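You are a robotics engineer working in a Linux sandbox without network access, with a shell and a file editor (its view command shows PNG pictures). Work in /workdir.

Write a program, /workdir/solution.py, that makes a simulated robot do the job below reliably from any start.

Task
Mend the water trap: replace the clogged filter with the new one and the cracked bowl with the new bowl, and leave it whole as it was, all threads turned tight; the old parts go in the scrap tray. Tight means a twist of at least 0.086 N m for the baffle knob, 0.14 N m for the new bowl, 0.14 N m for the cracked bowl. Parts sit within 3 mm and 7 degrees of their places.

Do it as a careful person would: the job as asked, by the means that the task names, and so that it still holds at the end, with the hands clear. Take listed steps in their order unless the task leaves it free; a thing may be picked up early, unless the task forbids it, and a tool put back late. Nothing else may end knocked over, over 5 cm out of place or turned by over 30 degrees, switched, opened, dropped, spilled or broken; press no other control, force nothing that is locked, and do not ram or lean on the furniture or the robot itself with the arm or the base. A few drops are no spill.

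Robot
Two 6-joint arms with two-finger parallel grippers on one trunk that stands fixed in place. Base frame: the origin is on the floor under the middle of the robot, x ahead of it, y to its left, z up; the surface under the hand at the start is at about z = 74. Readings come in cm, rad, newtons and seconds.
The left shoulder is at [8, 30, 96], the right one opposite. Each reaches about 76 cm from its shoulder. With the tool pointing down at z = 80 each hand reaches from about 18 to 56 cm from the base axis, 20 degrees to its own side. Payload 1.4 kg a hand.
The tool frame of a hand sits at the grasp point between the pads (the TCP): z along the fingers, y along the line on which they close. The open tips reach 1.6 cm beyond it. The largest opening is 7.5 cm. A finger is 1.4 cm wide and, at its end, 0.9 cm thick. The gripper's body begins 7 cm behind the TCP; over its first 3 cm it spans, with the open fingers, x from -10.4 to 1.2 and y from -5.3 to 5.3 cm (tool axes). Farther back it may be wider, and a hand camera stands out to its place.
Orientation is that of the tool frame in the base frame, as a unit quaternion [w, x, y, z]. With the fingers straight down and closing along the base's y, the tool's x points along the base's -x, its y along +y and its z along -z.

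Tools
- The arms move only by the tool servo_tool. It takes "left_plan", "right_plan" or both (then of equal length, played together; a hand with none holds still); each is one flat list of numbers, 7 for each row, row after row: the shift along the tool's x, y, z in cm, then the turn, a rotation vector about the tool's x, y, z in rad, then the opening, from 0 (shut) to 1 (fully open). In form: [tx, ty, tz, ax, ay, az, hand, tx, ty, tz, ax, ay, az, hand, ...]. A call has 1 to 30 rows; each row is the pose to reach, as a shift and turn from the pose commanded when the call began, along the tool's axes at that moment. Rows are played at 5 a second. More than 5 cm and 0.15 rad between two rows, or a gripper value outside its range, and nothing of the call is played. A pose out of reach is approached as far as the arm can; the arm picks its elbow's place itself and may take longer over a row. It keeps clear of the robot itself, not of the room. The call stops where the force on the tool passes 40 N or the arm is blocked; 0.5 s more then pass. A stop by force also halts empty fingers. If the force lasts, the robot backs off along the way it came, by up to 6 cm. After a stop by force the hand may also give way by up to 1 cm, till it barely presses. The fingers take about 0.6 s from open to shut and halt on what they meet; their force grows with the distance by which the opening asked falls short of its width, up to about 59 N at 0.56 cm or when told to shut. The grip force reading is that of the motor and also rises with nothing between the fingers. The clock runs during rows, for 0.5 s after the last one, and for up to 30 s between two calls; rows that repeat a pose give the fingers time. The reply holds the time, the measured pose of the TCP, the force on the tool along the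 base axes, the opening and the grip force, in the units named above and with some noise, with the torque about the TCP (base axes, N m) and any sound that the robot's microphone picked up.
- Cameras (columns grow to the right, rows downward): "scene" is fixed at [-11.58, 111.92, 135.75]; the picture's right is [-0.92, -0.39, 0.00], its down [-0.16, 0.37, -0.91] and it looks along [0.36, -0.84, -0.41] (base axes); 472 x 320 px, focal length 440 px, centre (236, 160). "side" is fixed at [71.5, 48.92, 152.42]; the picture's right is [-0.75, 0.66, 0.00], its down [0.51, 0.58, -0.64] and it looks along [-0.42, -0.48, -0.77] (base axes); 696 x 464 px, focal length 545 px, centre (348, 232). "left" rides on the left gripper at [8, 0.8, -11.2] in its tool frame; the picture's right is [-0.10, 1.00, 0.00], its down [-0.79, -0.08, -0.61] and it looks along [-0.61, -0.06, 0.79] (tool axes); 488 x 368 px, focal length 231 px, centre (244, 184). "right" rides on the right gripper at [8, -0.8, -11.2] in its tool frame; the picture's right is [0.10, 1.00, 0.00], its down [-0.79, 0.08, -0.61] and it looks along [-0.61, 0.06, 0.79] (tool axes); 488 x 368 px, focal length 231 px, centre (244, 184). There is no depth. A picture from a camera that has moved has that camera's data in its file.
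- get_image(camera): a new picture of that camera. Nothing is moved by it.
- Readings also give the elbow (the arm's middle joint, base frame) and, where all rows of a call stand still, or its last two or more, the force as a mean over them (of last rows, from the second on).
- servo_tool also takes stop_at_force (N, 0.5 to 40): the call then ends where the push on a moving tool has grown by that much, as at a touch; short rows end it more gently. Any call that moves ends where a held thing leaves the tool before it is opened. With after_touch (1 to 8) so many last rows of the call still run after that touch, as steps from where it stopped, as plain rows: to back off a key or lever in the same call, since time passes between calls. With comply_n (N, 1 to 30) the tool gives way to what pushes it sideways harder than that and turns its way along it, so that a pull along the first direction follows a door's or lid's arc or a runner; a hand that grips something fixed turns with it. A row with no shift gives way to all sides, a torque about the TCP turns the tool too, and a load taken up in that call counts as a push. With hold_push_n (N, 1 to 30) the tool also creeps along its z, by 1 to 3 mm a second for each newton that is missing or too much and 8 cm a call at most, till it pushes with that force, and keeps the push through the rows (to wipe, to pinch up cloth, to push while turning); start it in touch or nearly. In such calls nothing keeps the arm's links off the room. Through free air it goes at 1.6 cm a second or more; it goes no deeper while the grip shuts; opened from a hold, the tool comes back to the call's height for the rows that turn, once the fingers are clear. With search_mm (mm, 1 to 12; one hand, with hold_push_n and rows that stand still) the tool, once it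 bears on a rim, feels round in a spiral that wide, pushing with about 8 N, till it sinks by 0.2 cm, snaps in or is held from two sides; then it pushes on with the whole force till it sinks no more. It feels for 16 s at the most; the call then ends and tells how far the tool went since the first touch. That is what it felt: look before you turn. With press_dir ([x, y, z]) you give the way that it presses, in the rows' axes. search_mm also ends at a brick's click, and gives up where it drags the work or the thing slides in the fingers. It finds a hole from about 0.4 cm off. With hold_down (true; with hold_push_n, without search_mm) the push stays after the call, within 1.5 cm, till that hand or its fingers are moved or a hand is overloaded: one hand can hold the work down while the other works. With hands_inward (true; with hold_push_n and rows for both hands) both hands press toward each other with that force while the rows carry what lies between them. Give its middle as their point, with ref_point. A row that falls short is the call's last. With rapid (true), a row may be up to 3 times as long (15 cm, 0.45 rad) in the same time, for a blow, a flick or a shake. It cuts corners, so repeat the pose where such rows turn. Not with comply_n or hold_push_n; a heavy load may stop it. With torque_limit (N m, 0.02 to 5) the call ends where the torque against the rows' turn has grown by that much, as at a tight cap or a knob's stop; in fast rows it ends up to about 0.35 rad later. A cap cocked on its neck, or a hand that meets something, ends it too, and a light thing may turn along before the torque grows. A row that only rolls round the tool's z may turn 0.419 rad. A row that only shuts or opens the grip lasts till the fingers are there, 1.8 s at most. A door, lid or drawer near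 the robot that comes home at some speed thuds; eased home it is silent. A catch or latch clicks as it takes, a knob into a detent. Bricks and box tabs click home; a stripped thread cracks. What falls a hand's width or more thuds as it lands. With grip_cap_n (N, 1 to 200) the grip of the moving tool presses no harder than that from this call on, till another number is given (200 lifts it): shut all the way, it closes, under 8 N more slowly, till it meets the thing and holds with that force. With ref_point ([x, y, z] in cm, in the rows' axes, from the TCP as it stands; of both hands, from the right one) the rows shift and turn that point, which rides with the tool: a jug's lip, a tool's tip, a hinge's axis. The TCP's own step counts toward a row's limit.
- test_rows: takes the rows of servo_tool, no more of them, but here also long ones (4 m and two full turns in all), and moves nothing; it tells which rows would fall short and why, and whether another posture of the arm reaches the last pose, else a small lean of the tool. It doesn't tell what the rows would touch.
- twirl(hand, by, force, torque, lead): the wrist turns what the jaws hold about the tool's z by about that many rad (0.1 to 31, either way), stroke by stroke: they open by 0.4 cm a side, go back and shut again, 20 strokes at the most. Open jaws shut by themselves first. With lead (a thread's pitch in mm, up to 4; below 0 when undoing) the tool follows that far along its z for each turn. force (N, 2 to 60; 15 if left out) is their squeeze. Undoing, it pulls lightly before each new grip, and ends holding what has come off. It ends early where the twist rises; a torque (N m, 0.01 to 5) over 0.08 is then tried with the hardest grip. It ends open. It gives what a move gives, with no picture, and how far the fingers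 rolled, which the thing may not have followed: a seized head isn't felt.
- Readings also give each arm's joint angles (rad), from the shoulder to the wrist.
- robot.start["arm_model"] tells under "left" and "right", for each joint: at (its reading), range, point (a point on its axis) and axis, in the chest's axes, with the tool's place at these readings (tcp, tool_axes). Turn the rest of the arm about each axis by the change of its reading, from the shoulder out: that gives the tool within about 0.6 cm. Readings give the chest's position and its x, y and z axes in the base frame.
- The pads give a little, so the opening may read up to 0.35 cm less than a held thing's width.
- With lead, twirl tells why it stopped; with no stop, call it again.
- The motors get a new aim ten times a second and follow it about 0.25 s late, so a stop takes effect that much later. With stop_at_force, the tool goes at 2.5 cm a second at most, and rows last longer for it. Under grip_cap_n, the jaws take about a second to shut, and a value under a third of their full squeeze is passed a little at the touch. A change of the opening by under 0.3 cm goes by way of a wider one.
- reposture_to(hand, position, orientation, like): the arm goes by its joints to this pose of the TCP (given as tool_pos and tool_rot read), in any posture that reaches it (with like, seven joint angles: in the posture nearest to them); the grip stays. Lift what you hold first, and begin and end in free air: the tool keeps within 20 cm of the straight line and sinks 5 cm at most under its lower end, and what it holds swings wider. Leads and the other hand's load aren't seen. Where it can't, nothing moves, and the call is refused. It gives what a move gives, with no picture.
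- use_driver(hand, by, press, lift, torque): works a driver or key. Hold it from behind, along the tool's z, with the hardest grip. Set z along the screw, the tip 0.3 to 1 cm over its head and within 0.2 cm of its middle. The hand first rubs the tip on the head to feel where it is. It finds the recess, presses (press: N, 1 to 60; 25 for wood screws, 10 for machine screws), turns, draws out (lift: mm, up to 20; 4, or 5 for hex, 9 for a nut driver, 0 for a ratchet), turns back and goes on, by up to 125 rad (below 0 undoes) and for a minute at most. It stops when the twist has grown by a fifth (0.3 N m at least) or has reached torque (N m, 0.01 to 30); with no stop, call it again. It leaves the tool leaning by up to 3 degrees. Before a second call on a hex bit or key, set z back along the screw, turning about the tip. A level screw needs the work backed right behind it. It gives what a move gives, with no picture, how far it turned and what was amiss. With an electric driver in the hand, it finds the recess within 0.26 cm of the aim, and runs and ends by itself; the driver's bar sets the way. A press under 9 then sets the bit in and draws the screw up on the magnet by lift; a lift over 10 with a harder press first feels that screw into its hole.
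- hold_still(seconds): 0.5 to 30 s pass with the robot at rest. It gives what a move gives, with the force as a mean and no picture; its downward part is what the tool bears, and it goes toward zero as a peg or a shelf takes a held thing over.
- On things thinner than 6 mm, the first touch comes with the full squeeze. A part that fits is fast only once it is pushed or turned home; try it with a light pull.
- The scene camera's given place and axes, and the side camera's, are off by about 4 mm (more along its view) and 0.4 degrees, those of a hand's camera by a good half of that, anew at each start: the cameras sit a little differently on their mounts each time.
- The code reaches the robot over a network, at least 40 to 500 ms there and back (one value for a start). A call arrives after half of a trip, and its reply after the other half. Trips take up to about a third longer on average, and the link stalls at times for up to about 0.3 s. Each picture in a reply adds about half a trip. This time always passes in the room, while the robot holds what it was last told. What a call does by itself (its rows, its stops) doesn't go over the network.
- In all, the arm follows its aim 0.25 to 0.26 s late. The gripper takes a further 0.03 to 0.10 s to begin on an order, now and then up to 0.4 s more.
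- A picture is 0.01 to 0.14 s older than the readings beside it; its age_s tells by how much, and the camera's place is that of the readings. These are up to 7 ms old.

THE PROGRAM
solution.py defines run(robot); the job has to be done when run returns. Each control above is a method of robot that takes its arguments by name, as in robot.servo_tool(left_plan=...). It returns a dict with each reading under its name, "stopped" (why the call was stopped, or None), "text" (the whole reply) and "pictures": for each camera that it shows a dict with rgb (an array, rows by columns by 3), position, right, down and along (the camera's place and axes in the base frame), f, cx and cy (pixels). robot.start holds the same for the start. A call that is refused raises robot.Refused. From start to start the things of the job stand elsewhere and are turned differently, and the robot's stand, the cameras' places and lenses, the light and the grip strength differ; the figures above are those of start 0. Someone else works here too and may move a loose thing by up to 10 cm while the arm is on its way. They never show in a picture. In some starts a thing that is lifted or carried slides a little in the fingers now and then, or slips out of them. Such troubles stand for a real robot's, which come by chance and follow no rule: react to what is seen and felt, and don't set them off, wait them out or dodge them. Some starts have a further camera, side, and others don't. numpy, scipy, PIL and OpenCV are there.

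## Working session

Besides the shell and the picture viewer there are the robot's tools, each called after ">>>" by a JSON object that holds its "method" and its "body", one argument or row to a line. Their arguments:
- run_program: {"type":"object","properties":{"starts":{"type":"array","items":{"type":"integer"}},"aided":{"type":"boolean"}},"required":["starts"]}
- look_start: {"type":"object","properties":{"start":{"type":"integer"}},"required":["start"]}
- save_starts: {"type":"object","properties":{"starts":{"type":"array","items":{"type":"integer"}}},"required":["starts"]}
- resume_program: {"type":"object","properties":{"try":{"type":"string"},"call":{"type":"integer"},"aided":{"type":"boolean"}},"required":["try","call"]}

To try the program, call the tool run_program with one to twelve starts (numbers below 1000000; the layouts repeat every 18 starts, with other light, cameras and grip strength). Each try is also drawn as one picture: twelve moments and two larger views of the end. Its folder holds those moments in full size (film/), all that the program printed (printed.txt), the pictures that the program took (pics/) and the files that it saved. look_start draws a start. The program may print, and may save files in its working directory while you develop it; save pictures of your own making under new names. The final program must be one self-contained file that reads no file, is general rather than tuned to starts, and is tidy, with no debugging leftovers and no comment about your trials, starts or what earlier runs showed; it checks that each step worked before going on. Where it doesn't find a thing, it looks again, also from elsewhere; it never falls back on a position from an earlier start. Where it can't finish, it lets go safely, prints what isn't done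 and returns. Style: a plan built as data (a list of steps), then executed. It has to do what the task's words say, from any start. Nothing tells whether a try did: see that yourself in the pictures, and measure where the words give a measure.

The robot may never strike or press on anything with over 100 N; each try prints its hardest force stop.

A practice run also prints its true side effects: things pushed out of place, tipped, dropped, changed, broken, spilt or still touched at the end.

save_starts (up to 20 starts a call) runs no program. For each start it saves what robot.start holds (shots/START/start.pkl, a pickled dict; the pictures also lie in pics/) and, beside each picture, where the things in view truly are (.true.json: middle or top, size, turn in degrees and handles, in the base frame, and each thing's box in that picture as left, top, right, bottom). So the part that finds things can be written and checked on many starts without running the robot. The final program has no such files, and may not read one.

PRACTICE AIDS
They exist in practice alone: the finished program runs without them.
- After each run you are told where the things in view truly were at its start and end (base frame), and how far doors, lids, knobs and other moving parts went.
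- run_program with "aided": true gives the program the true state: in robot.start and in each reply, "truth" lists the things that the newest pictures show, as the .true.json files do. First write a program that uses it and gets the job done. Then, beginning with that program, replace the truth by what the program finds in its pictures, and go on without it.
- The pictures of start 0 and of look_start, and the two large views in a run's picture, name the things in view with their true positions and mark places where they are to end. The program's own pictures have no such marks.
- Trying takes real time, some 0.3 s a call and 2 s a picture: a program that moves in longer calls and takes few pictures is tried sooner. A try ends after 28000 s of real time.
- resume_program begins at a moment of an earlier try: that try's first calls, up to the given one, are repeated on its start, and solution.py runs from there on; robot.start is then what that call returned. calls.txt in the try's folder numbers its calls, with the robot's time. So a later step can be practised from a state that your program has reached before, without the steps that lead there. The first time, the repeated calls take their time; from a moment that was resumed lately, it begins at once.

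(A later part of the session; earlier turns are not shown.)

```bash
cd /workdir && cat src/55_watch.py src/60_job.py
```

```text
# ---------------------------------------------------------------- moving and looking

PARKING = np.array([22.0, 42.0, 98.0])
SURVEY = (((40.0, 2.0, 90.0), 0.0), ((40.0, 8.0, 90.0), -0.9), ((31.0, 7.0, 93.0), 0.2),
          ((43.0, 14.0, 91.0), 0.5), ((42.0, 28.0, 92.0), -0.6), ((29.0, 27.0, 95.0), 0.1))
SURVEY_SHIFTS = (((0.0, 0.0, 0.0), 0.0), ((-3.0, 9.0, 0.0), 0.6), ((7.0, 7.0, -1.0), -0.5))
HEAD_TOP = np.array([[r * np.cos(a), r * np.sin(a), 2.9] for r in np.arange(2.0, 2.8, 0.15) for a in np.arange(0, 6.28, 0.07)])


@dataclass
class Hold:
    """A part in a hand: its pose there, how the hand's camera first saw it, and whether it has slid since."""
    arm: Arm
    part: Part
    inside: Pose
    seen: Match
    slid: bool = False

    @property
    def pose(self):
        return self.arm.pose @ self.inside


class Mover:
    """Both arms at the bench, one at work and the other waiting at the side."""

    def __init__(self, robot):
        self.arms = [Arm(robot, name, (43.0, 0.0, 75.0)) for name in ("right", "left")]
        self.bench = Bench()
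        self.held = None
        for arm in self.arms:
            arm.mount = fit_mount(View(robot.start["pictures"][arm.name]), arm.side)[0]

    def travel(self, arm, goal, opening=None):
        """Takes one hand to a pose in free air, clear of all things."""
        for other in self.arms:
            if other is not arm and not other.parked:
                self.park(other)
        arm.parked = False
        self.swing_over(arm, goal, opening)

    def park(self, arm):
        self.swing_over(arm, hand_pose(PARKING * [1, arm.side, 1] - arm.calibration.board, 0.0))
        arm.parked = True

    def swing_over(self, arm, goal, opening=None):
        end = arm.joints_for(goal)
        if arm.chain.room(end) < 0:
            raise Trouble(f"the {arm.name} arm does not reach {np.round(goal.p, 1)}")
        points = hand_points(max(arm.width, opening or 0.0))
        if self.held and self.held.arm is arm:
            points, opening = np.vstack([points, self.held.inside.place(ring_points(self.held.part.shape.rings))]), None
        ways = []
        for lift in (0.0, 0.07, 0.15, 0.25, 0.4):
            path = arm.arch(end, lift)
            swept = batch([arm.calibration.predict(q, arm.way)[0] for q in path]).place(points)
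            gap, room = np.minimum(self.bench.gap(swept), self.bench.floor_gap(swept)).min(-1), arm.chain.room(path)
            short = min(gap.min() - min(gap[0] - 0.15, gap[-1] - 0.15, 2.3), 25 * (room.min() - min(room[0], 0.02, room[-1])) + 0.1)
            ways.append((min(short, 0.0), path))
            if short >= 0:
                break
        short, path = max(ways, key=lambda way: way[0])
        LOG('travel', arm.name, goal.p, 'yaw %.1f' % yaw_of(goal), 'lift', len(ways), 'short %.2f' % short)  # DEV
        if short < -1.2:
            raise Trouble(f"the {arm.name} hand finds no clear way to {np.round(goal.p, 1)}")
        if not arm.follow(path, opening=opening):
            raise Trouble(f"the {arm.name} arm was stopped on its way: {arm.stopped}")

    def glide_to(self, arm, goal, speed=7.0):
        if not arm.go(goal, speed=speed):
            raise Trouble(f"the {arm.name} hand was stopped near {np.round(goal.p, 1)}: {arm.stopped}")

    @staticmethod
    def raised(arm, tool, least, most):
        """The pose that lies as far over a tool pose, within these bounds, as the arm reaches with ease."""
        poses = batch([tool.moved(EZ * rise) for rise in np.linspace(least, max(least, most), 7)])
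        return poses[max(int(np.cumprod(arm.room(poses) > 0.03).sum()) - 1, 0)]


class Watcher(Mover):
    """Keeps what is known of the bench up to date with the hands' cameras."""

    def sight(self, arm, view):
        load = (self.held.part, view.tool @ self.held.inside) if self.held and self.held.arm is arm else None
        return Sight(view, np.median(arm.mat_colours, 0), self.bench, load)

    def look(self, arm):
        return self.sight(arm, arm.look())

    def survey(self, arm, shift, swivel):
        """Looks over one side of the table, and ties the arm's world frame to the board."""
        views = []
        for k, (place, yaw) in enumerate(SURVEY):
            goal = hand_pose(np.add(place, shift) * [1, arm.side, 1] - arm.calibration.board, (yaw + swivel) * arm.side)
            if arm.room(goal) > 0.01:
                self.travel(arm, goal, FULL_OPENING)
                views.append(arm.look())
            fixed = [view for view in views if view.fixed]
            if fixed and k in (2, len(SURVEY) - 1):
                offset = board_offset(fixed, 1 if arm.anchored else 7)
                arm.calibration.board += offset
                arm.anchored = True
                for view in views:
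                    view.pose, view.tool = view.pose.moved(-offset), view.tool.moved(-offset)
        for other in self.arms:
            if not other.mat_colours:
                other.calibration.board = arm.calibration.board.copy()
        return [self.sight(arm, view) for view in views] if arm.anchored else []

    def find(self, parts):
        """Looks over the whole table, from ever other places, till these parts are found."""
        for shift, swivel in SURVEY_SHIFTS:
            sights = [sight for arm in sorted(self.arms, key=lambda arm: arm.parked) for sight in self.survey(arm, shift, swivel)]
            if all(arm.anchored for arm in self.arms):
                parts = [part for part in parts if not self.spot(part, sights)]
            if not parts:
                return
        raise Trouble("not found: " + ", ".join(part.name for part in parts))

    def spot(self, part, sights, least=0.05, postures=(False, True)):
        """Takes the pose of a part from the place that these sights speak for. False where there is none."""
        if self.bench.head.pose is None and part.name == "cracked bowl":
            postures = (False,)
        votes, pose = best_place(sights, part, postures)
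        LOG('spot', part.name, '%.2f' % votes, pose and (pose.p, pose.axis), pose and ERR(self, part, pose))  # DEV
        if votes < least:
            return False
        part.pose = self.bench.resting(part, pose)
        if self.bench.head.pose is None and part.name == "cracked bowl":
            self.bench.head.pose = along(at_height(pose.p, 0.0))
        return True

    def view_from_two_sides(self, point, height):
        """Two sights of a place from a hand that hovers over it, turned far apart."""
        best = (-np.inf,)
        for arm in [self.held.arm] if self.held else self.arms:
            offsets = np.vstack([np.zeros(3), *(unit(at_height(arm.shoulder - point, 0.0)) * d for d in (-8, -4, 4, 8, 14))])
            offsets, yaws = map(np.array, zip(*itertools.product(offsets, arm.bearing(point) + np.linspace(-2, 2, 17))))
            tools = batch([hand_pose(at_height(point, height) + offset, yaw) for offset, yaw in zip(offsets, yaws)])
            merit = ease_of(arm, self.bench, tools, FULL_OPENING, 0.0, margin=1.0) - 0.25 * np.linalg.norm(offsets, axis=1)
            pairs = merit + merit[:, None] + 1.5 * np.minimum(np.abs(yaws - yaws[:, None]), 2.0) - 1.5 * arm.parked
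            pairs -= 0.05 * np.abs(wrap(yaws - arm.yaw))[:, None]
            if pairs.max() > best[0]:
                best = (pairs.max(), arm, tools[np.array(np.unravel_index(pairs.argmax(), pairs.shape))])
        if len(best) == 1:
            return []
        sights, arm = [], best[1]
        for k in range(2):
            self.travel(arm, best[2][k], FULL_OPENING)
            sights.append(self.look(arm))
        return sights

    def search(self, part):
        """Finds a part that is not where it was: near its last place, else anywhere."""
        bench = self.bench
        if part.pose is not None:
            part.lose(part.middle)
        LOG('search', part.name, part.last_place)  # DEV
        if part.last_place is not None:
            sights = self.view_from_two_sides(part.last_place, 14.5)
            near_trap = part.kind and norm((part.last_place - bench.trap)[:2]) < 3.0
            if sights and (near_trap and self.gauge(part, sights) or self.spot(part, sights, 0.12)):
                return
        self.find([part])

    def locate(self, part):
        if part.pose is None and not (self.held and self.held.part is part):
            self.search(part)

    def confirm(self, part, sight, reach):
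        """Refines the pose of a part that is about where it was. False where it is not seen there."""
        found = sight.recheck(part, part.pose, reach)
        LOG('   confirm', part.name, 'q %.2f shown %.2f' % (found.quality, found.shown), found.pose and (found.pose.p - part.pose.p, ERR(self, part, found.pose)))  # DEV
        if found.quality < 0.85 * part.enough or found.shown < 0.25:
            return False
        rest = self.bench.resting(part, found.pose)
        part.pose = Pose(at_height(rest.p, part.pose.p[2]), rest.R) if self.bench.on_trap(part) else rest
        return True

    def notice(self, sight, but=None):
        """Whether a loose thing shows somewhere else than it was."""
        moved = False
        for part in self.bench.loose_things():
            if part is not but and part.pose is not None and support([sight], part, part.pose)[0] <= 0:
                before = part.pose
                if self.spot(part, [sight], 0.12, (False,)) and norm(part.pose.p - before.p) > 0.8:
                    LOG('NOTICED', part.name, before.p, part.pose.p)  # DEV
                    moved = True
        return moved

    def gauge(self, part, sights):
        """Measures where on the trap's stud a part sits. False where it is not seen there."""
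        kind, bench = part.kind, self.bench
        low, high = (kind.seat - 0.15, kind.entries[-1] + 0.3) if kind else (0.0, 0.0)
        shifts = lattice((EX, 0.39, 0.13), (EY, 0.39, 0.13), (EZ, (high - low) / 2, 0.15))
        found = match(sights, part, [along(at_height(bench.trap, (low + high) / 2))], shifts, MOUNTED if kind else STANDING)
        LOG('   gauge', part.name, 'q %.2f shown %.2f' % (found.quality, found.shown), found.pose and (found.pose.p - bench.trap, found.pose.axis[:2], ERR(self, part, found.pose)))  # DEV
        if found.quality < 0.75 * part.enough or found.shown < 0.5:
            return False
        axis = found.pose.place(EZ * (part.shape.height / 2 if kind else STUD_TOP - 1.0))
        part.pose = along(at_height(axis, found.pose.p[2]))
        bench.head.pose = along(at_height(axis, 0.0))
        return True

    def inspect(self, part):
        """Looks at what is uppermost on the trap from two sides. False where that is not this part."""
        top = part.kind.loose + part.shape.height if part.kind else STUD_TOP
        sights = self.view_from_two_sides(self.bench.trap, max(top, STUD_TOP) + 3.4)
        for sight in sights:
            self.notice(sight, part)
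        return bool(sights) and self.gauge(part, sights)

    def note_hold(self, arm, part, pose, sight):
        """Notes that a hand has a part with this pose, and how that looks from its camera."""
        inward, seen = sight.view.tool.inverse(), sight.across(part, pose)
        self.held = Hold(arm, part, pinched(inward @ pose), Match(inward @ (seen.pose or pose), seen.quality))
        part.lose(pose.p)

    def check_grip(self):
        """Notes where the held part has slipped out of the fingers."""
        held = self.held
        if held and held.arm.width < 0.45 * held.part.kind.width:
            self.held = None
            held.part.lose(held.arm.pose.p)
            raise Trouble(f"the {held.part.name} slipped out of the fingers")

    def sits_still(self, sight):
        """Whether the held part sits in the fingers as it did; where not, its new pose is taken."""
        self.check_grip()
        held, tool = self.held, sight.view.tool
        part, before = held.part, tool @ held.seen.pose
        same = sight.across(part, before)
        LOG('   in hand', part.name, 'q %.2f of %.2f' % (same.quality, held.seen.quality), same.pose and 'shift %.2f' % norm(same.pose.p - before.p), 'err', ERR(self, part, tool @ held.inside), 'w %.2f' % held.arm.width)  # DEV
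        if same.quality > 0.45 * held.seen.quality and norm(same.pose.p - before.p) < 0.09:
            return True
        sunk = match([sight], part, [before], lattice((EZ, 1.4, 0.1)) - EZ * 0.8, SUNK)
        tips = [tool @ Pose(PINCH - R @ PINCH, R) @ held.inside for R in (turn(EY * a) for a in np.arange(-4, 5) * 0.13)]
        shifts = lattice((tool.R[:, 0], 1.0, 0.17), (tool.R[:, 2], 1.5, 0.17)) - EZ * 0.5
        tipped = match([sight], part, tips, shifts, PINCHED, tool.R)
        found = tipped if tipped.quality > sunk.quality + 0.12 else sunk
        LOG('SLID?', part.name, 'sunk %.2f tipped %.2f' % (sunk.quality, tipped.quality), found.pose and (before.gap_to(found.pose), ERR(self, part, found.pose)))  # DEV
        if found.quality < max(0.5 * part.enough, same.quality - 0.1):
            return True
        self.note_hold(held.arm, part, found.pose, sight)
        self.held.slid = True
        return False

    def head_follows(self, before, after):
        """Whether the trap's head stays put in the picture, though the hand has risen."""
        points = self.bench.trap + HEAD_TOP
        part, pose = after.load
        points = points[ring_distance(sight_lines(points, after.view.pose.p), pose, part.shape.rings).min(1) > 0.3]
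        first, second = before.view.pixels(points), after.view.pixels(points)
        seen = before.view.shows(first) & after.view.shows(second)
        patch = before.view.sample(before.sharp, first[seen])
        still, risen = (np.abs(after.view.sample(after.sharp, uv[seen]) - patch).sum() for uv in (second, first))
        LOG('   head', seen.sum(), 'still %.1f risen %.1f' % (still, risen), 'rise', after.view.tool.p - before.view.tool.p, ERR(self, self.bench.head, self.bench.head.pose))  # DEV
        return seen.sum() > 30 and risen < 0.85 * still


# ---------------------------------------------------------------- picking up and setting down

CARRY_GRIP, TWIST_GRIP, HARDEST_GRIP = 15.0, 20.0, 55.0


class Handler(Watcher):
    """Moves loose parts from place to place."""

    def free_sites(self, part):
        """Places on the board with room around them, with a cost for being far from the trap or the arm."""
        bench = self.bench
        arm = min(self.arms, key=lambda arm: norm((arm.shoulder - bench.trap)[:2]))
        points = np.array(list(itertools.product(np.arange(-10.0, 10.1), np.arange(-15.0, 15.1), [0.0])))
        gap = np.min([bench.gap(points + EZ * h, part) for h in (1.0, 2.2)], 0) - part.shape.radius
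        reach = np.linalg.norm((points - arm.shoulder)[:, :2], axis=1)
        cost = (0.04 * np.linalg.norm(points - bench.trap, axis=1) + 0.1 * np.maximum(np.abs(reach - 34) - 4, 0)
                + 0.1 * np.maximum(20 + arm.shoulder[0] - points[:, 0], 0) + 0.4 * np.maximum(5.0 - gap, 0))
        sites = []
        for k in np.argsort(cost):
            if gap[k] > 2.0 and not bench.in_tray(points[k]) and all(norm(points[k] - s.p) > 5 for s, _ in sites):
                sites.append((along(points[k]), cost[k]))
        return sites[:6]

    def lying_sites(self, part):
        """Free places at which a lying part is turned so that a hand can stand it up."""
        sites = []
        for (site, cost), angle in itertools.product(self.free_sites(part)[:2], SPINS[::3]):
            pose = along(site.p + EZ * part.shape.radius - heading(angle) * part.shape.height / 2, heading(angle))
            merit = max(grasps(arm, self.bench, part, pose, 2.2)[1][LEANS == 0.85].max() for arm in self.arms)
            sites.append((pose, cost - merit))
        return sorted(sites, key=lambda site: site[1])[:4]

    def tray_sites(self, part):
        """Places in the tray: for a bowl near one end, so that the other stays free."""
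        bench, radius = self.bench, part.shape.radius
        half = TRAY_HALF[:2] - radius - 1.4
        spots = np.array([[x, y, TRAY_FLOOR] for x in np.linspace(-1, 1, 5) * half[0] for y in np.linspace(-0.5, 0.5, 3) * half[1]])
        points = bench.tray.pose.place(spots)
        gap = bench.gap(points + EZ * 1.5, part) - radius
        cost = -0.5 * np.minimum(gap, 2.5) + 0.5 * (part.kind is BOWL) * (half[0] - np.abs(spots[:, 0]))
        return [(along(points[k]), cost[k]) for k in np.argsort(cost)[:8] if gap[k] > 0.6]

    def trap_sites(self, part):
        return [(along(at_height(self.bench.trap, part.kind.loose)), 0.0)]

    def choose(self, part, sites, lean, spare):
        """The arm and the grip that serve best to move a part to one of the sites, or None."""
        best, choice = -np.inf, None
        for arm in sorted(self.arms, key=lambda arm: arm.parked):
            tools, merits = grasps(arm, self.bench, part, part.pose, spare)
            merits = merits - np.abs(LEANS - lean)[:, None] - 0.7 * arm.parked
            merits = merits - 0.1 * np.abs(wrap(yaw_of(tools) - arm.bearing(part.pose.p))).reshape(merits.shape)
            for row, (site, cost) in itertools.product(np.argsort(-merits.max(1)), sites):
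                if merits[row].max() + 2.9 - cost > best:
                    tool = tools[row * len(SPINS) + merits[row].argmax()]
                    total = merits[row].max() + placings(arm, self.bench, part, site, pinched(tool.inverse() @ part.pose))[1] - cost
                    if total > best:
                        best, choice = total, (arm, tool, part.kind.width + spare)
        LOG('choose', part.name, '%.2f' % best, choice and (choice[0].name, choice[1].p, choice[1].axis, spare))  # DEV
        return choice

    def fetch(self, part, sites, lean=0.0):
        """Picks a part up for one of the sites, by way of stops on the board where no one grip serves."""
        for attempt in range(6):
            if self.held:
                if self.held.part is part and not attempt:
                    return
                self.set_down(self.free_sites)
            if part.pose is None:
                self.search(part)
            ways = [(sites, lean if attempt < 3 else 0.0), (self.free_sites, 0.0)]
            ways += [(self.lying_sites, np.pi / 2)] * (not part.upright)
            for spare, (goal, liked) in itertools.product((2.2, 1.3), ways):
                choice = self.choose(part, goal(part), liked, spare)
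                if choice:
                    break
            else:
                part.lose(part.middle)
                raise Trouble(f"neither hand can take the {part.name} where it is")
            if self.pick(part, *choice):
                if goal == sites:
                    return
                self.set_down(goal)
        raise Trouble(f"the {part.name} could not be picked up")

    def come_down(self, part, arm, tool, opening):
        """Brings the open fingers round a part, looking on the way. False where things are not as planned."""
        rise, planned = part.kind.rise, part.pose
        self.travel(arm, self.raised(arm, tool, rise, 10.5 - tool.p[2]), opening)
        for height in (0.72 * rise, 0.0):
            sight = self.look(arm)
            if not self.confirm(part, sight, 0.9):
                self.glide_to(arm, self.raised(arm, arm.pose, 0.0, 10.5 - arm.pose.p[2]))
                if self.bench.on_trap(part) or not self.spot(part, [sight], 0.12):
                    part.lose(part.middle)
                return False
            if norm(part.pose.p - planned.p) > 0.8 or angle_between(part.pose.axis, planned.axis) > 0.25:
                return False
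            if height and self.notice(sight, part):
                return False
            S = swing(planned.axis, part.pose.axis)
            self.glide_to(arm, Pose(part.pose.p + S @ (tool.p - planned.p) + EZ * height, S @ tool.R))
        arm.relax(rest=0)
        sight = self.look(arm)
        there = self.confirm(part, sight, 0.9) or sight.shown(part, part.pose) < 0.3
        if there and norm(arm.pose.local(part.pose.p) - tool.local(planned.p)) < 0.5:
            return True
        self.glide_to(arm, arm.pose.moved(EZ * rise))
        return False

    def pick(self, part, arm, tool, opening):
        """Takes a part up. False where it turned out to lie elsewhere."""
        kind = part.kind
        if not self.come_down(part, arm, tool, opening):
            return False
        arm.jaws(0.0, grip_cap_n=CARRY_GRIP)
        before = self.look(arm)
        LOG('   gripped', part.name, arm.width)  # DEV
        if abs(arm.width - kind.width) > 0.45:
            self.let_go(arm, kind)
            raise Trouble(f"the fingers missed the {part.name}")
        if not self.confirm(part, before, 0.45):
            part.pose = part.pose.moved(-arm.pose.R[:, 1] * arm.pose.local(part.middle)[1])
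        threaded = kind.pitch and self.bench.on_trap(part)
        self.note_hold(arm, part, part.pose, before)
        if threaded and not self.comes_free(before):
            self.leave_on_trap()
            raise Trouble(f"the {part.name} is still on its thread", back=1)
        self.lift(tool.p[2] + kind.rise)
        return True

    def lift(self, height):
        arm = self.held.arm
        self.glide_to(arm, Pose(at_height(arm.pose.p, height), arm.pose.R), speed=5.0)
        self.sits_still(self.look(arm))

    def comes_free(self, before):
        """Lifts the held part a little off the trap. False, and down again, where the whole trap comes along."""
        arm = self.held.arm
        down = arm.pose
        for _ in range(3):
            if arm.pose.p[2] < down.p[2] + 0.45:
                self.glide_to(arm, arm.pose.moved(EZ * 0.75), speed=3.0)
        if not self.head_follows(before, self.look(arm)):
            return True
        self.glide_to(arm, down, speed=3.0)
        return False

    def leave_on_trap(self):
        held = self.held
        held.part.pose = along(at_height(self.bench.trap, held.part.kind.loose))
        self.let_go(held.arm, held.part.kind)

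    def let_go(self, arm, kind):
        arm.relax(rest=0)
        arm.jaws(kind.width + 1.6)
        self.held = None
        self.glide_to(arm, self.raised(arm, arm.pose, 0.8 * kind.rise, kind.rise))

    def bring_over(self, sites):
        """Carries the held part to just over one of the sites. Gives that and the tool pose that sets it there."""
        arm, part = self.held.arm, self.held.part
        for _ in range(5):
            options = [(site, cost, *placings(arm, self.bench, part, site, self.held.inside, True)) for site, cost in sites(part)]
            site, _, tool, merit = max(options, key=lambda option: option[3] - option[1], default=(None, 0, None, -np.inf))
            if not np.isfinite(merit):
                raise Trouble(f"there is no room to put the {part.name} down")
            self.travel(arm, tool.moved(EZ * part.kind.rise))
            sight, tray = self.look(arm), self.bench.tray
            still = self.sits_still(sight)
            if self.bench.in_tray(site.p) and not self.confirm(tray, sight, 0.7):
                self.search(tray)
            elif not self.notice(sight) and still:
                return site, tool
        raise Trouble(f"the {part.name} could not be brought to its place")

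    def set_down(self, sites):
        arm, part = self.held.arm, self.held.part
        site, tool = self.bring_over(sites)
        self.glide_to(arm, tool.moved(EZ * 0.03), speed=6.0)
        self.check_grip()
        part.pose = site
        self.let_go(arm, part.kind)
        sight = self.look(arm)
        if not self.confirm(part, sight, 0.9) and not self.spot(part, [sight], 0.12):
            self.search(part)

    def recover(self):
        """Frees the hands after a step that went wrong: what is held goes down on the board."""
        self.check_grip()
        held = self.held
        if held and held.part.kind.pitch and self.bench.on_trap(held.part, held.pose):
            if held.pose.p[2] < held.part.kind.entries[-1] + 0.5 and not self.comes_free(self.look(held.arm)):
                self.leave_on_trap()
        for arm in self.arms:
            if not arm.parked:
                if not (self.held and self.held.arm is arm):
                    arm.jaws(min(max(arm.width, 2.0) + 1.6, FULL_OPENING))
                near_trap = norm((arm.pose.p - self.bench.trap)[:2]) < 3.0 if self.bench.head.pose else False
                arm.go(self.raised(arm, arm.pose, 0.0, (13.0 if near_trap else 8.0) - arm.pose.p[2]), speed=5.0)
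        if self.held:
            self.sits_still(self.look(self.held.arm))
            standing = self.held.pose.axis[2] > 0.5
            self.set_down(lambda part: self.free_sites(part) + ([] if standing else self.lying_sites(part)))
```

```bash
cd /workdir && cat src/70_trap.py src/90_run.py src/05_dev.py; cat lib.py lg.sh build.py
```

```text
# ---------------------------------------------------------------- work on the trap

class Twist:
    """A hand that turns a threaded part stroke by stroke, following the thread up or down."""

    def __init__(self, arm, part, lean, low, high):
        self.arm, self.kind, self.foot, self.lean = arm, part.kind, part.pose.p, lean
        self.low, self.high, self.middle = low, high, (low + high) / 2

    @property
    def yaw(self):
        return self.middle + wrap(self.arm.yaw - self.middle)

    def tool(self, yaw, climb=0.0):
        return along(self.foot + EZ * climb) @ grip(self.kind, yaw, self.lean)

    def roll(self, yaw, pitch=0.0, **options):
        start = self.yaw
        yaws = np.linspace(start, yaw, int(abs(yaw - start) / 0.1) + 2)[1:]
        done = self.arm.glide([self.tool(y, pitch * (y - start) / (2 * np.pi)) for y in yaws], **options)
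        height = self.foot[2] + pitch * (self.yaw - start) / (2 * np.pi)
        self.foot = at_height(self.foot, np.clip(height, self.kind.seat, self.kind.loose))
        return done

    def wind(self, start, end, force, **options):
        """Grips the part at one yaw and turns it to another. Gives the turns made, and whether the twist rose."""
        arm = self.arm
        if not self.roll(start):
            raise Trouble(f"the {arm.name} hand was stopped beside the trap: {arm.stopped}")
        arm.jaws(0.0, grip_cap_n=force)
        if abs(arm.width - self.kind.width) > 0.6:
            raise Trouble("the fingers missed what they were to turn")
        self.roll(end, self.kind.pitch, **options)
        LOG('   stroke w %.2f' % arm.width, 'rolled %.2f' % (self.yaw - start), self.tool(end).gap_to(arm.pose)[:3], 'lag %.0f' % (1000 * (arm.aim - arm.q)[5]), arm.reply[arm.name + '_ft_torque'])  # DEV
        return abs(self.yaw - start) / (2 * np.pi), "torque" in (arm.stopped or "")

    def release(self):
        self.arm.jaws(self.kind.width + 1.8)

    def stroke(self, start, end, force, **options):
        outcome = self.wind(start, end, force, **options)
        self.release()
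        return outcome

    def undo(self, turns, force):
        """Breaks the thread loose with a short, firm stroke and makes the rest of the turns with long ones."""
        if turns > 0.15:
            turns -= self.stroke(self.middle - 0.4, self.middle + 0.4, force, speed=5.0)[0]
        count = int(np.ceil(2 * np.pi * turns / (self.high - self.low) - 0.1))
        for _ in range(count):
            half = min(np.pi * turns / count, (self.high - self.low) / 2)
            self.stroke(self.middle - half, self.middle + half, max(TWIST_GRIP, force - 15.0))
            self.arm.look()

    def do_up(self, turns):
        """Turns till the part seats, then slowly till the twist is twice what counts as tight. False if never."""
        kind = self.kind
        while turns > 0:
            made, seated = self.stroke(self.high, self.low, TWIST_GRIP, torque_limit=kind.tight)
            turns -= max(made, 0.1)
            self.arm.look()
            if (seated or turns <= 0) and any(
                    self.stroke(self.middle + 0.4, self.middle - 0.4, force, speed=1.5, torque_limit=2 * kind.tight)[1]
                    for force in (kind.force, kind.force + 15.0)):
                return True
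        return False

    def rising_yaw(self, near):
        """The yaw nearest to this one at which the hand can rise off the trap."""
        yaws = np.linspace(self.low, self.high, 17)
        room = self.arm.room(batch([self.tool(yaw, self.kind.rise) for yaw in yaws]))
        return yaws[(np.minimum(room, 0.08) - 0.02 * np.abs(yaws - near)).argmax()]

    def leave(self):
        """The pose over the part that the hand can rise to."""
        self.roll(self.rising_yaw(self.yaw))
        return self.tool(self.yaw, self.kind.rise)


FEELERS = np.array([[0.0, 0.0, 0.0]] + [0.19 * heading(k * np.pi / 3) for k in (0, 3, 1, 4, 2, 5)])


class Fitter(Handler):
    """The steps of the repair. Each can be begun again after a mishap."""

    def look_round(self):
        bench = self.bench
        self.find([part for part in (bench.parts["cracked bowl"], bench.tray, bench.parts["new bowl"], bench.parts["new filter"])
                   if part.pose is None])
        for part in (bench.parts["baffle knob"], bench.parts["clogged filter"]):
            part.pose = along(at_height(bench.trap, part.kind.seat))

    def stroke_range(self, part):
        """The arm, the lean and the widest range of yaws with which a part on the trap can be turned."""
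        kind, best = part.kind, (0.5, None)
        for arm, lean in itertools.product(self.arms, (0.0, -0.1, -0.2)):
            yaws = arm.bearing(self.bench.trap) + np.arange(-2.2, 2.21, 0.05)
            tools = along(part.pose.p) @ batch([grip(kind, yaw, lean) for yaw in yaws])
            gap = self.bench.gap(tools.place(hand_points(kind.width + 1.8)), part).min(-1)
            runs, count = ndi.label((arm.room(tools) > 0.07) & (gap > 0.25))
            for run in range(1, count + 1):
                low, high = yaws[runs == run][[0, -1]]
                merit = high - low + 2 * lean - 0.3 * arm.parked - 0.02 * norm(arm.shoulder - tools.p[0]) + 1.0
                if merit > best[0] and high - low > 0.8:
                    best = (merit, (arm, lean, low, high))
        if best[1] is None:
            raise Trouble(f"neither hand has room to turn the {part.name}")
        LOG('strokes', best[1][0].name, best[1][1:])  # DEV
        return best[1]

    def straddle(self, part):
        """Brings the open fingers down round a part on the trap."""
        kind = part.kind
        arm, lean, low, high = self.stroke_range(part)
        twist, yaws = Twist(arm, part, lean, low, high), np.linspace(low, high, 9)
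        tools = batch([twist.tool(yaw) for yaw in yaws])
        tool = tools[(ease_of(arm, self.bench, tools, kind.width + 1.8, kind.rise, part) - 0.2 * np.abs(yaws - yaws[4])).argmax()]
        self.travel(arm, tool.moved(EZ * kind.rise), kind.width + 1.8)
        arm.look()
        self.glide_to(arm, tool.moved(EZ * kind.rise * 0.7))
        self.glide_to(arm, tool)
        arm.look()
        return twist

    def height_on_trap(self, part):
        """How high the foot of a part sits on the trap, or None where it is found elsewhere."""
        if not self.inspect(part):
            part.lose(self.bench.trap)
            self.search(part)
        return part.pose.p[2] if self.bench.on_trap(part) else None

    def unscrew(self, name):
        """Undoes a part's thread and lifts it off; it is not let go once it may be loose."""
        part = self.bench.parts[name]
        kind = part.kind
        for force in (kind.force + 5.0, HARDEST_GRIP):
            height = self.height_on_trap(part)
            if height is None:
                return
            twist = self.straddle(part)
            twist.undo((kind.loose - max(height, kind.seat)) / kind.pitch - 0.35, force)
            if any(self.twist_off(twist, part) for _ in range(3)):
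                return
            self.glide_to(twist.arm, twist.leave())
        raise Trouble(f"the {name} does not come loose")

    def twist_off(self, twist, part):
        """Makes one more stroke and takes the part up. False where its thread still holds."""
        arm = twist.arm
        twist.wind(twist.low, twist.rising_yaw(twist.high), TWIST_GRIP)
        before = self.look(arm)
        pose = arm.pose @ grip(part.kind, 0.0, twist.lean).inverse()
        self.note_hold(arm, part, before.across(part, pose).pose or pose, before)
        if self.comes_free(before):
            self.lift(twist.tool(0.0).p[2] + part.kind.rise)
            return True
        twist.release()
        self.held, part.pose = None, along(twist.foot)
        return False

    def scrap(self, name):
        part, bench = self.bench.parts[name], self.bench
        if bench.tray.pose is None:
            self.search(bench.tray)
        self.locate(part)
        if self.held or not bench.in_tray(part.middle, 0.8):
            self.fetch(part, self.tray_sites)
            self.set_down(self.tray_sites)
        if not bench.in_tray(part.middle, 0.8):
            raise Trouble(f"the {name} is not in the tray")

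    def set_aside(self, name):
        part = self.bench.parts[name]
        self.locate(part)
        if self.held or self.bench.on_trap(part):
            self.fetch(part, self.free_sites)
            self.set_down(self.free_sites)
        if self.bench.on_trap(part):
            raise Trouble(f"the {name} is still on the trap")

    def measure_stud(self):
        if not self.inspect(self.bench.head):
            raise Trouble("the bare stud of the trap is not seen")

    def mount(self, name):
        """Lowers a part over the stud till it rests on the trap."""
        part = self.bench.parts[name]
        kind = part.kind
        self.locate(part)
        if not self.bench.on_trap(part) or part.pose.p[2] > kind.loose + 0.25:
            self.fetch(part, self.trap_sites, 0.0 if kind is BOWL else 0.3)
            self.lower_over_stud()
            self.leave_on_trap()
        height = self.height_on_trap(part)
        if height is None or height > kind.loose + 0.25:
            raise Trouble(f"the {name} did not go onto the trap")

    def insist_on_grip(self):
        """A part that has slid in the fingers is no longer known finely enough for the stud."""
        if self.held.slid:
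            raise Trouble(f"the {self.held.part.name} slid in the fingers and needs a new grip")

    def lower_over_stud(self):
        """Takes the held part down to where it rests."""
        self.insist_on_grip()
        arm, kind, foot = self.held.arm, self.held.part.kind, self.held.inside.p
        R = self.bring_over(self.trap_sites)[1].R
        for height in kind.entries:
            if not any(self.slips_over(at_height(self.bench.trap + feeler, height), R) for feeler in FEELERS):
                raise Trouble(f"the {self.held.part.name} does not go over the stud")
        above = np.inf
        while 0.35 < self.held.pose.p[2] - kind.loose < above - 0.2:
            above = self.held.pose.p[2] - kind.loose
            self.glide_to(arm, Pose(at_height(self.bench.trap, kind.loose + max(above - 0.9, 0.0)) - R @ foot, R), speed=3.0)
            LOG('     down', arm.pose.place(foot) - self.bench.trap)  # DEV

    def slips_over(self, entry, R):
        """Centres the held part's foot over a point and lowers it. False where it comes down on an edge there."""
        self.insist_on_grip()
        arm, foot = self.held.arm, self.held.inside.p
        start = Pose(entry - 0.45 * arm.dip_way(foot)[0] - R @ foot, R)
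        if abs(arm.pose.p[2] - start.p[2] - 1.0) > 0.5:
            self.glide_to(arm, start.moved(EZ * 1.0))
        self.glide_to(arm, start, speed=5.0)
        arm.relax(rest=0)
        for _ in range(2):
            self.sits_still(self.look(arm))
            self.insist_on_grip()
            self.centre(foot, entry)
        for push in (0.55, 1.0):
            if self.held.pose.p[2] > entry[2] - 0.17:
                arm.dip(self.held.pose.p[2] - entry[2] + push, foot)
                LOG('     dipped', arm.pose.place(foot) - entry)  # DEV
        sight = self.look(arm)
        self.sits_still(sight)
        self.insist_on_grip()
        return self.held.pose.p[2] < entry[2] - 0.15 or bool(self.held.part.kind.pitch) and not self.comes_free(sight)

    def centre(self, foot, entry):
        arm = self.held.arm
        for _ in range(6):
            at = arm.pose.place(foot)
            miss = entry - at - arm.dip_way(foot)[0] * (at[2] - entry[2])
            LOG('     miss', miss[:2], 'above %.2f' % (at[2] - entry[2]))  # DEV
            if norm(miss) < 0.05:
                break
            arm.trim(miss, foot)

    def screw_on(self, name):
        part = self.bench.parts[name]
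        kind = part.kind
        if not self.bench.on_trap(part):
            raise Trouble(f"the {name} is not on the trap", back=1)
        twist = self.straddle(part)
        tight = twist.do_up((part.pose.p[2] - kind.seat) / kind.pitch + 2.0)
        part.pose = along(twist.foot)
        self.glide_to(twist.arm, twist.leave())
        height = self.height_on_trap(part)
        if height is None or height > kind.seat + 0.2 or not tight:
            raise Trouble(f"the {name} did not screw down tight", back=1)

    def check_scrap(self):
        """Makes sure that the tray stands where it was and holds both old parts."""
        bench = self.bench
        self.search(bench.tray)
        for name in ("cracked bowl", "clogged filter"):
            self.scrap(name)

    def withdraw(self):
        for arm in self.arms:
            if not arm.parked:
                self.park(arm)


# ---------------------------------------------------------------- the plan

PLAN = [
    ("find the trap, the tray and the new parts", Fitter.look_round, ()),
    ("unscrew the cracked bowl", Fitter.unscrew, ("cracked bowl",)),
    ("put the cracked bowl in the scrap tray", Fitter.scrap, ("cracked bowl",)),
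    ("unscrew the baffle knob", Fitter.unscrew, ("baffle knob",)),
    ("set the baffle knob aside", Fitter.set_aside, ("baffle knob",)),
    ("put the clogged filter in the scrap tray", Fitter.scrap, ("clogged filter",)),
    ("measure the bare stud", Fitter.measure_stud, ()),
    ("put the new filter on the stud", Fitter.mount, ("new filter",)),
    ("put the baffle knob on the stud", Fitter.mount, ("baffle knob",)),
    ("screw the baffle knob tight", Fitter.screw_on, ("baffle knob",)),
    ("put the new bowl on the trap", Fitter.mount, ("new bowl",)),
    ("screw the new bowl tight", Fitter.screw_on, ("new bowl",)),
    ("check that the old parts are in the tray", Fitter.check_scrap, ()),
    ("take the hands clear", Fitter.withdraw, ()),
]
TRIES_PER_STEP = 7


def run(robot):
    robot = Tap(robot)  # DEV
    fitter, done, failures = Fitter(robot), 0, [0] * len(PLAN)
    fitter, done = RESTORE(robot) or (fitter, 0)  # DEV

    def attempt(words, action, *things):
        """The trouble that an action ran into, or None."""
        try:
            action(fitter, *things)
        except (Trouble, robot.Refused) as trouble:
            print(f"Trouble while trying to {words}: {trouble}")
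            LOG('TROUBLE', words, trouble)  # DEV
            return trouble
        return None

    while done < len(PLAN) and failures[done] < TRIES_PER_STEP:
        words, action, things = PLAN[done]
        LOG('=====', done, words); STORE(robot, fitter, done)  # DEV
        trouble = attempt(words, action, *things)
        if trouble is None:
            done += 1
        else:
            failures[done] += 1
            done -= getattr(trouble, "back", 0)
            all(attempt("free the hands", Fitter.recover) for _ in range(3))
    if done < len(PLAN):
        attempt("take the hands clear", Fitter.withdraw)
    print("Not done: " + "; ".join(words for words, _, _ in PLAN[done:]) if done < len(PLAN) else "The water trap is mended.")
import pickle, time, os, sys, json, types  # DEV
import numpy as np  # DEV
np.set_printoptions(precision=2, suppress=True, linewidth=170)  # DEV
RESUME = None  # DEV
def LOG(*a):  # DEV
    with open('log.txt', 'a') as f: print(*a, file=f)  # DEV
def DUMP(name, thing):  # DEV
    with open(name, 'ab') as f: pickle.dump(thing, f)  # DEV
class Tap:  # DEV
    def __init__(s, robot):  # DEV
        s.robot, s.start, s.Refused, s.n, s.truth, s.t, s.known, s.board, s.step = robot, robot.start, robot.Refused, 0, robot.start.get('truth'), 0, {}, None, ''  # DEV
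        s.note(s.truth)  # DEV
    def note(s, truth):  # DEV
        for t in truth or []:  # DEV
            if 'centre' in t: s.known[t['name']] = t  # DEV
        if 'repair board' in s.known: s.board = np.array(s.known['repair board']['centre'])  # DEV
    def __getattr__(s, name):  # DEV
        if name.startswith('__'): raise AttributeError(name)  # DEV
        def f(**k):  # DEV
            r = getattr(s.robot, name)(**k); s.n += 1; s.t = r.get('t', s.t)  # DEV
            if r.get('truth') and name == 'get_image': s.truth = r['truth']; s.note(s.truth)  # DEV
            x = [l for l in r['text'].split('\n') if not l.startswith(('left_', 'right_', 'chest', 't:', 'taken', 'stops so far', 'stopped')) and 'joints allow' not in l]  # DEV
            if x or r.get('stopped'): LOG('   [%d %s t=%.0f]' % (s.n, name, s.t), r.get('stopped'), x)  # DEV
            if name != 'get_image': DUMP('calls.pkl', (s.n, name, k, {a: b for a, b in r.items() if a not in ('pictures', 'truth', 'text')}))  # DEV
            return r  # DEV
        return f  # DEV
def KEEP(arm, view, tag=''):  # DEV
    DUMP('views.pkl', dict(n=arm.robot.n, tag=arm.robot.step, hand=arm.name, jpg=cv2.imencode('.png', view.rgb.astype(np.uint8))[1], f=view.f, centre=view.centre, pose=(view.pose.p, view.pose.R), tool=(view.tool.p, view.tool.R), mount=(arm.mount.p, arm.mount.R), width=arm.width, fixed=view.fixed, truth=arm.robot.truth, q=arm.q, board=arm.calibration.board.copy(), true_board=arm.robot.board))  # DEV
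def MODULE():  # DEV
    m = types.ModuleType(Tap.__module__); m.__dict__.update(globals()); sys.modules[Tap.__module__] = m  # DEV
def STORE(robot, job, k):  # DEV
    MODULE(); robot.step = k  # DEV
    replies = [a.reply for a in job.arms]  # DEV
    for a in job.arms: a.robot = None; a.reply = {x: y for x, y in a.reply.items() if x != 'pictures'}  # DEV
    pickle.dump((job, k, robot.n, robot.known), open('state_%d_%d.pkl' % (k, robot.n), 'wb'))  # DEV
    for a in job.arms: a.robot = robot  # DEV
    LOG('SAVED', k, 'at call', robot.n, 't=%.0f' % robot.t, 'cpu %.0f' % time.process_time())  # DEV
def RESTORE(robot):  # DEV
    if not RESUME: return None  # DEV
    MODULE(); job, k, robot.n, robot.known = pickle.load(open(RESUME, 'rb')); robot.note(robot.truth)  # DEV
    for a in job.arms: a.robot = robot; a.read(robot.start)  # DEV
    for n, p in Bench().parts.items(): q = job.bench.parts[n]; q.kind, q.shape, q.marks, q.enough = p.kind, p.shape, p.marks, p.enough  # DEV
    return job, k  # DEV
def ERR(job, part, pose):  # DEV
    r = job.arms[0].robot; t = r.known.get({'trap head': 'water trap head'}.get(part.name, part.name))  # DEV
    if not t or r.board is None: return ''  # DEV
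    return 'E%s t%d' % (pose.place(EZ * part.shape.height / 2) - (np.array(t['centre']) - r.board), t['tilt'])  # DEV
import sys,glob,pickle,numpy as np
exec(open('/workdir/src/05_dev.py').read())
LOG=print
for f in sorted(glob.glob('/workdir/src/[1-8]*.py')): exec(compile(open(f).read(),f,'exec'))
def loadall(p):
    out=[]
    with open(p,'rb') as f:
        while True:
            try: out.append(pickle.load(f))
            except EOFError: return out
def view_of(d):
    v=View(dict(rgb=cv2.imdecode(d['jpg'],1),f=d['f'],cx=d['centre'][0],cy=d['centre'][1],position=d['pose'][0],right=d['pose'][1][:,0],down=d['pose'][1][:,1],along=d['pose'][1][:,2]))
    v.tool=Pose(*d['tool']); v.hide_gripper(Pose(*d['mount']),d['width']); v.fixed=d['fixed']; v.d=d
    return v
#!/bin/bash
# usage: lg.sh run  -> condensed log
grep -v '^fix\|^anchor\|^SAVED\|^travel\|stroke w\|^     miss\|^     down' runs/$1/log.txt | sed 's/array(//g; s/np.float64//g; s/,  */ /g; s/  */ /g; s/\[ /[/g; s/[()]//g' | cut -c1-${2:-170}
import sys,glob,re
final='final' in sys.argv
extra=[a for a in sys.argv[1:] if a.endswith('.py')]
files=sorted(glob.glob('/workdir/src/[1-8]*.py'))+(extra or ['/workdir/src/90_run.py'])
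text=''.join(open(f).read() for f in files)
if final:
    text='\n'.join(l for l in text.split('\n') if not l.endswith('# DEV'))
    text=re.sub(r'\n{4,}','\n\n\n',text).rstrip()+'\n'
else:
    text=open('/workdir/src/05_dev.py').read()+text
    for a in sys.argv[1:]:
        if a.endswith('.pkl'): text=text.replace('RESUME = None','RESUME = %r'%('/workdir/'+a))
compile(text,'solution.py','exec')
open('/workdir/solution.py','w').write(text)
```

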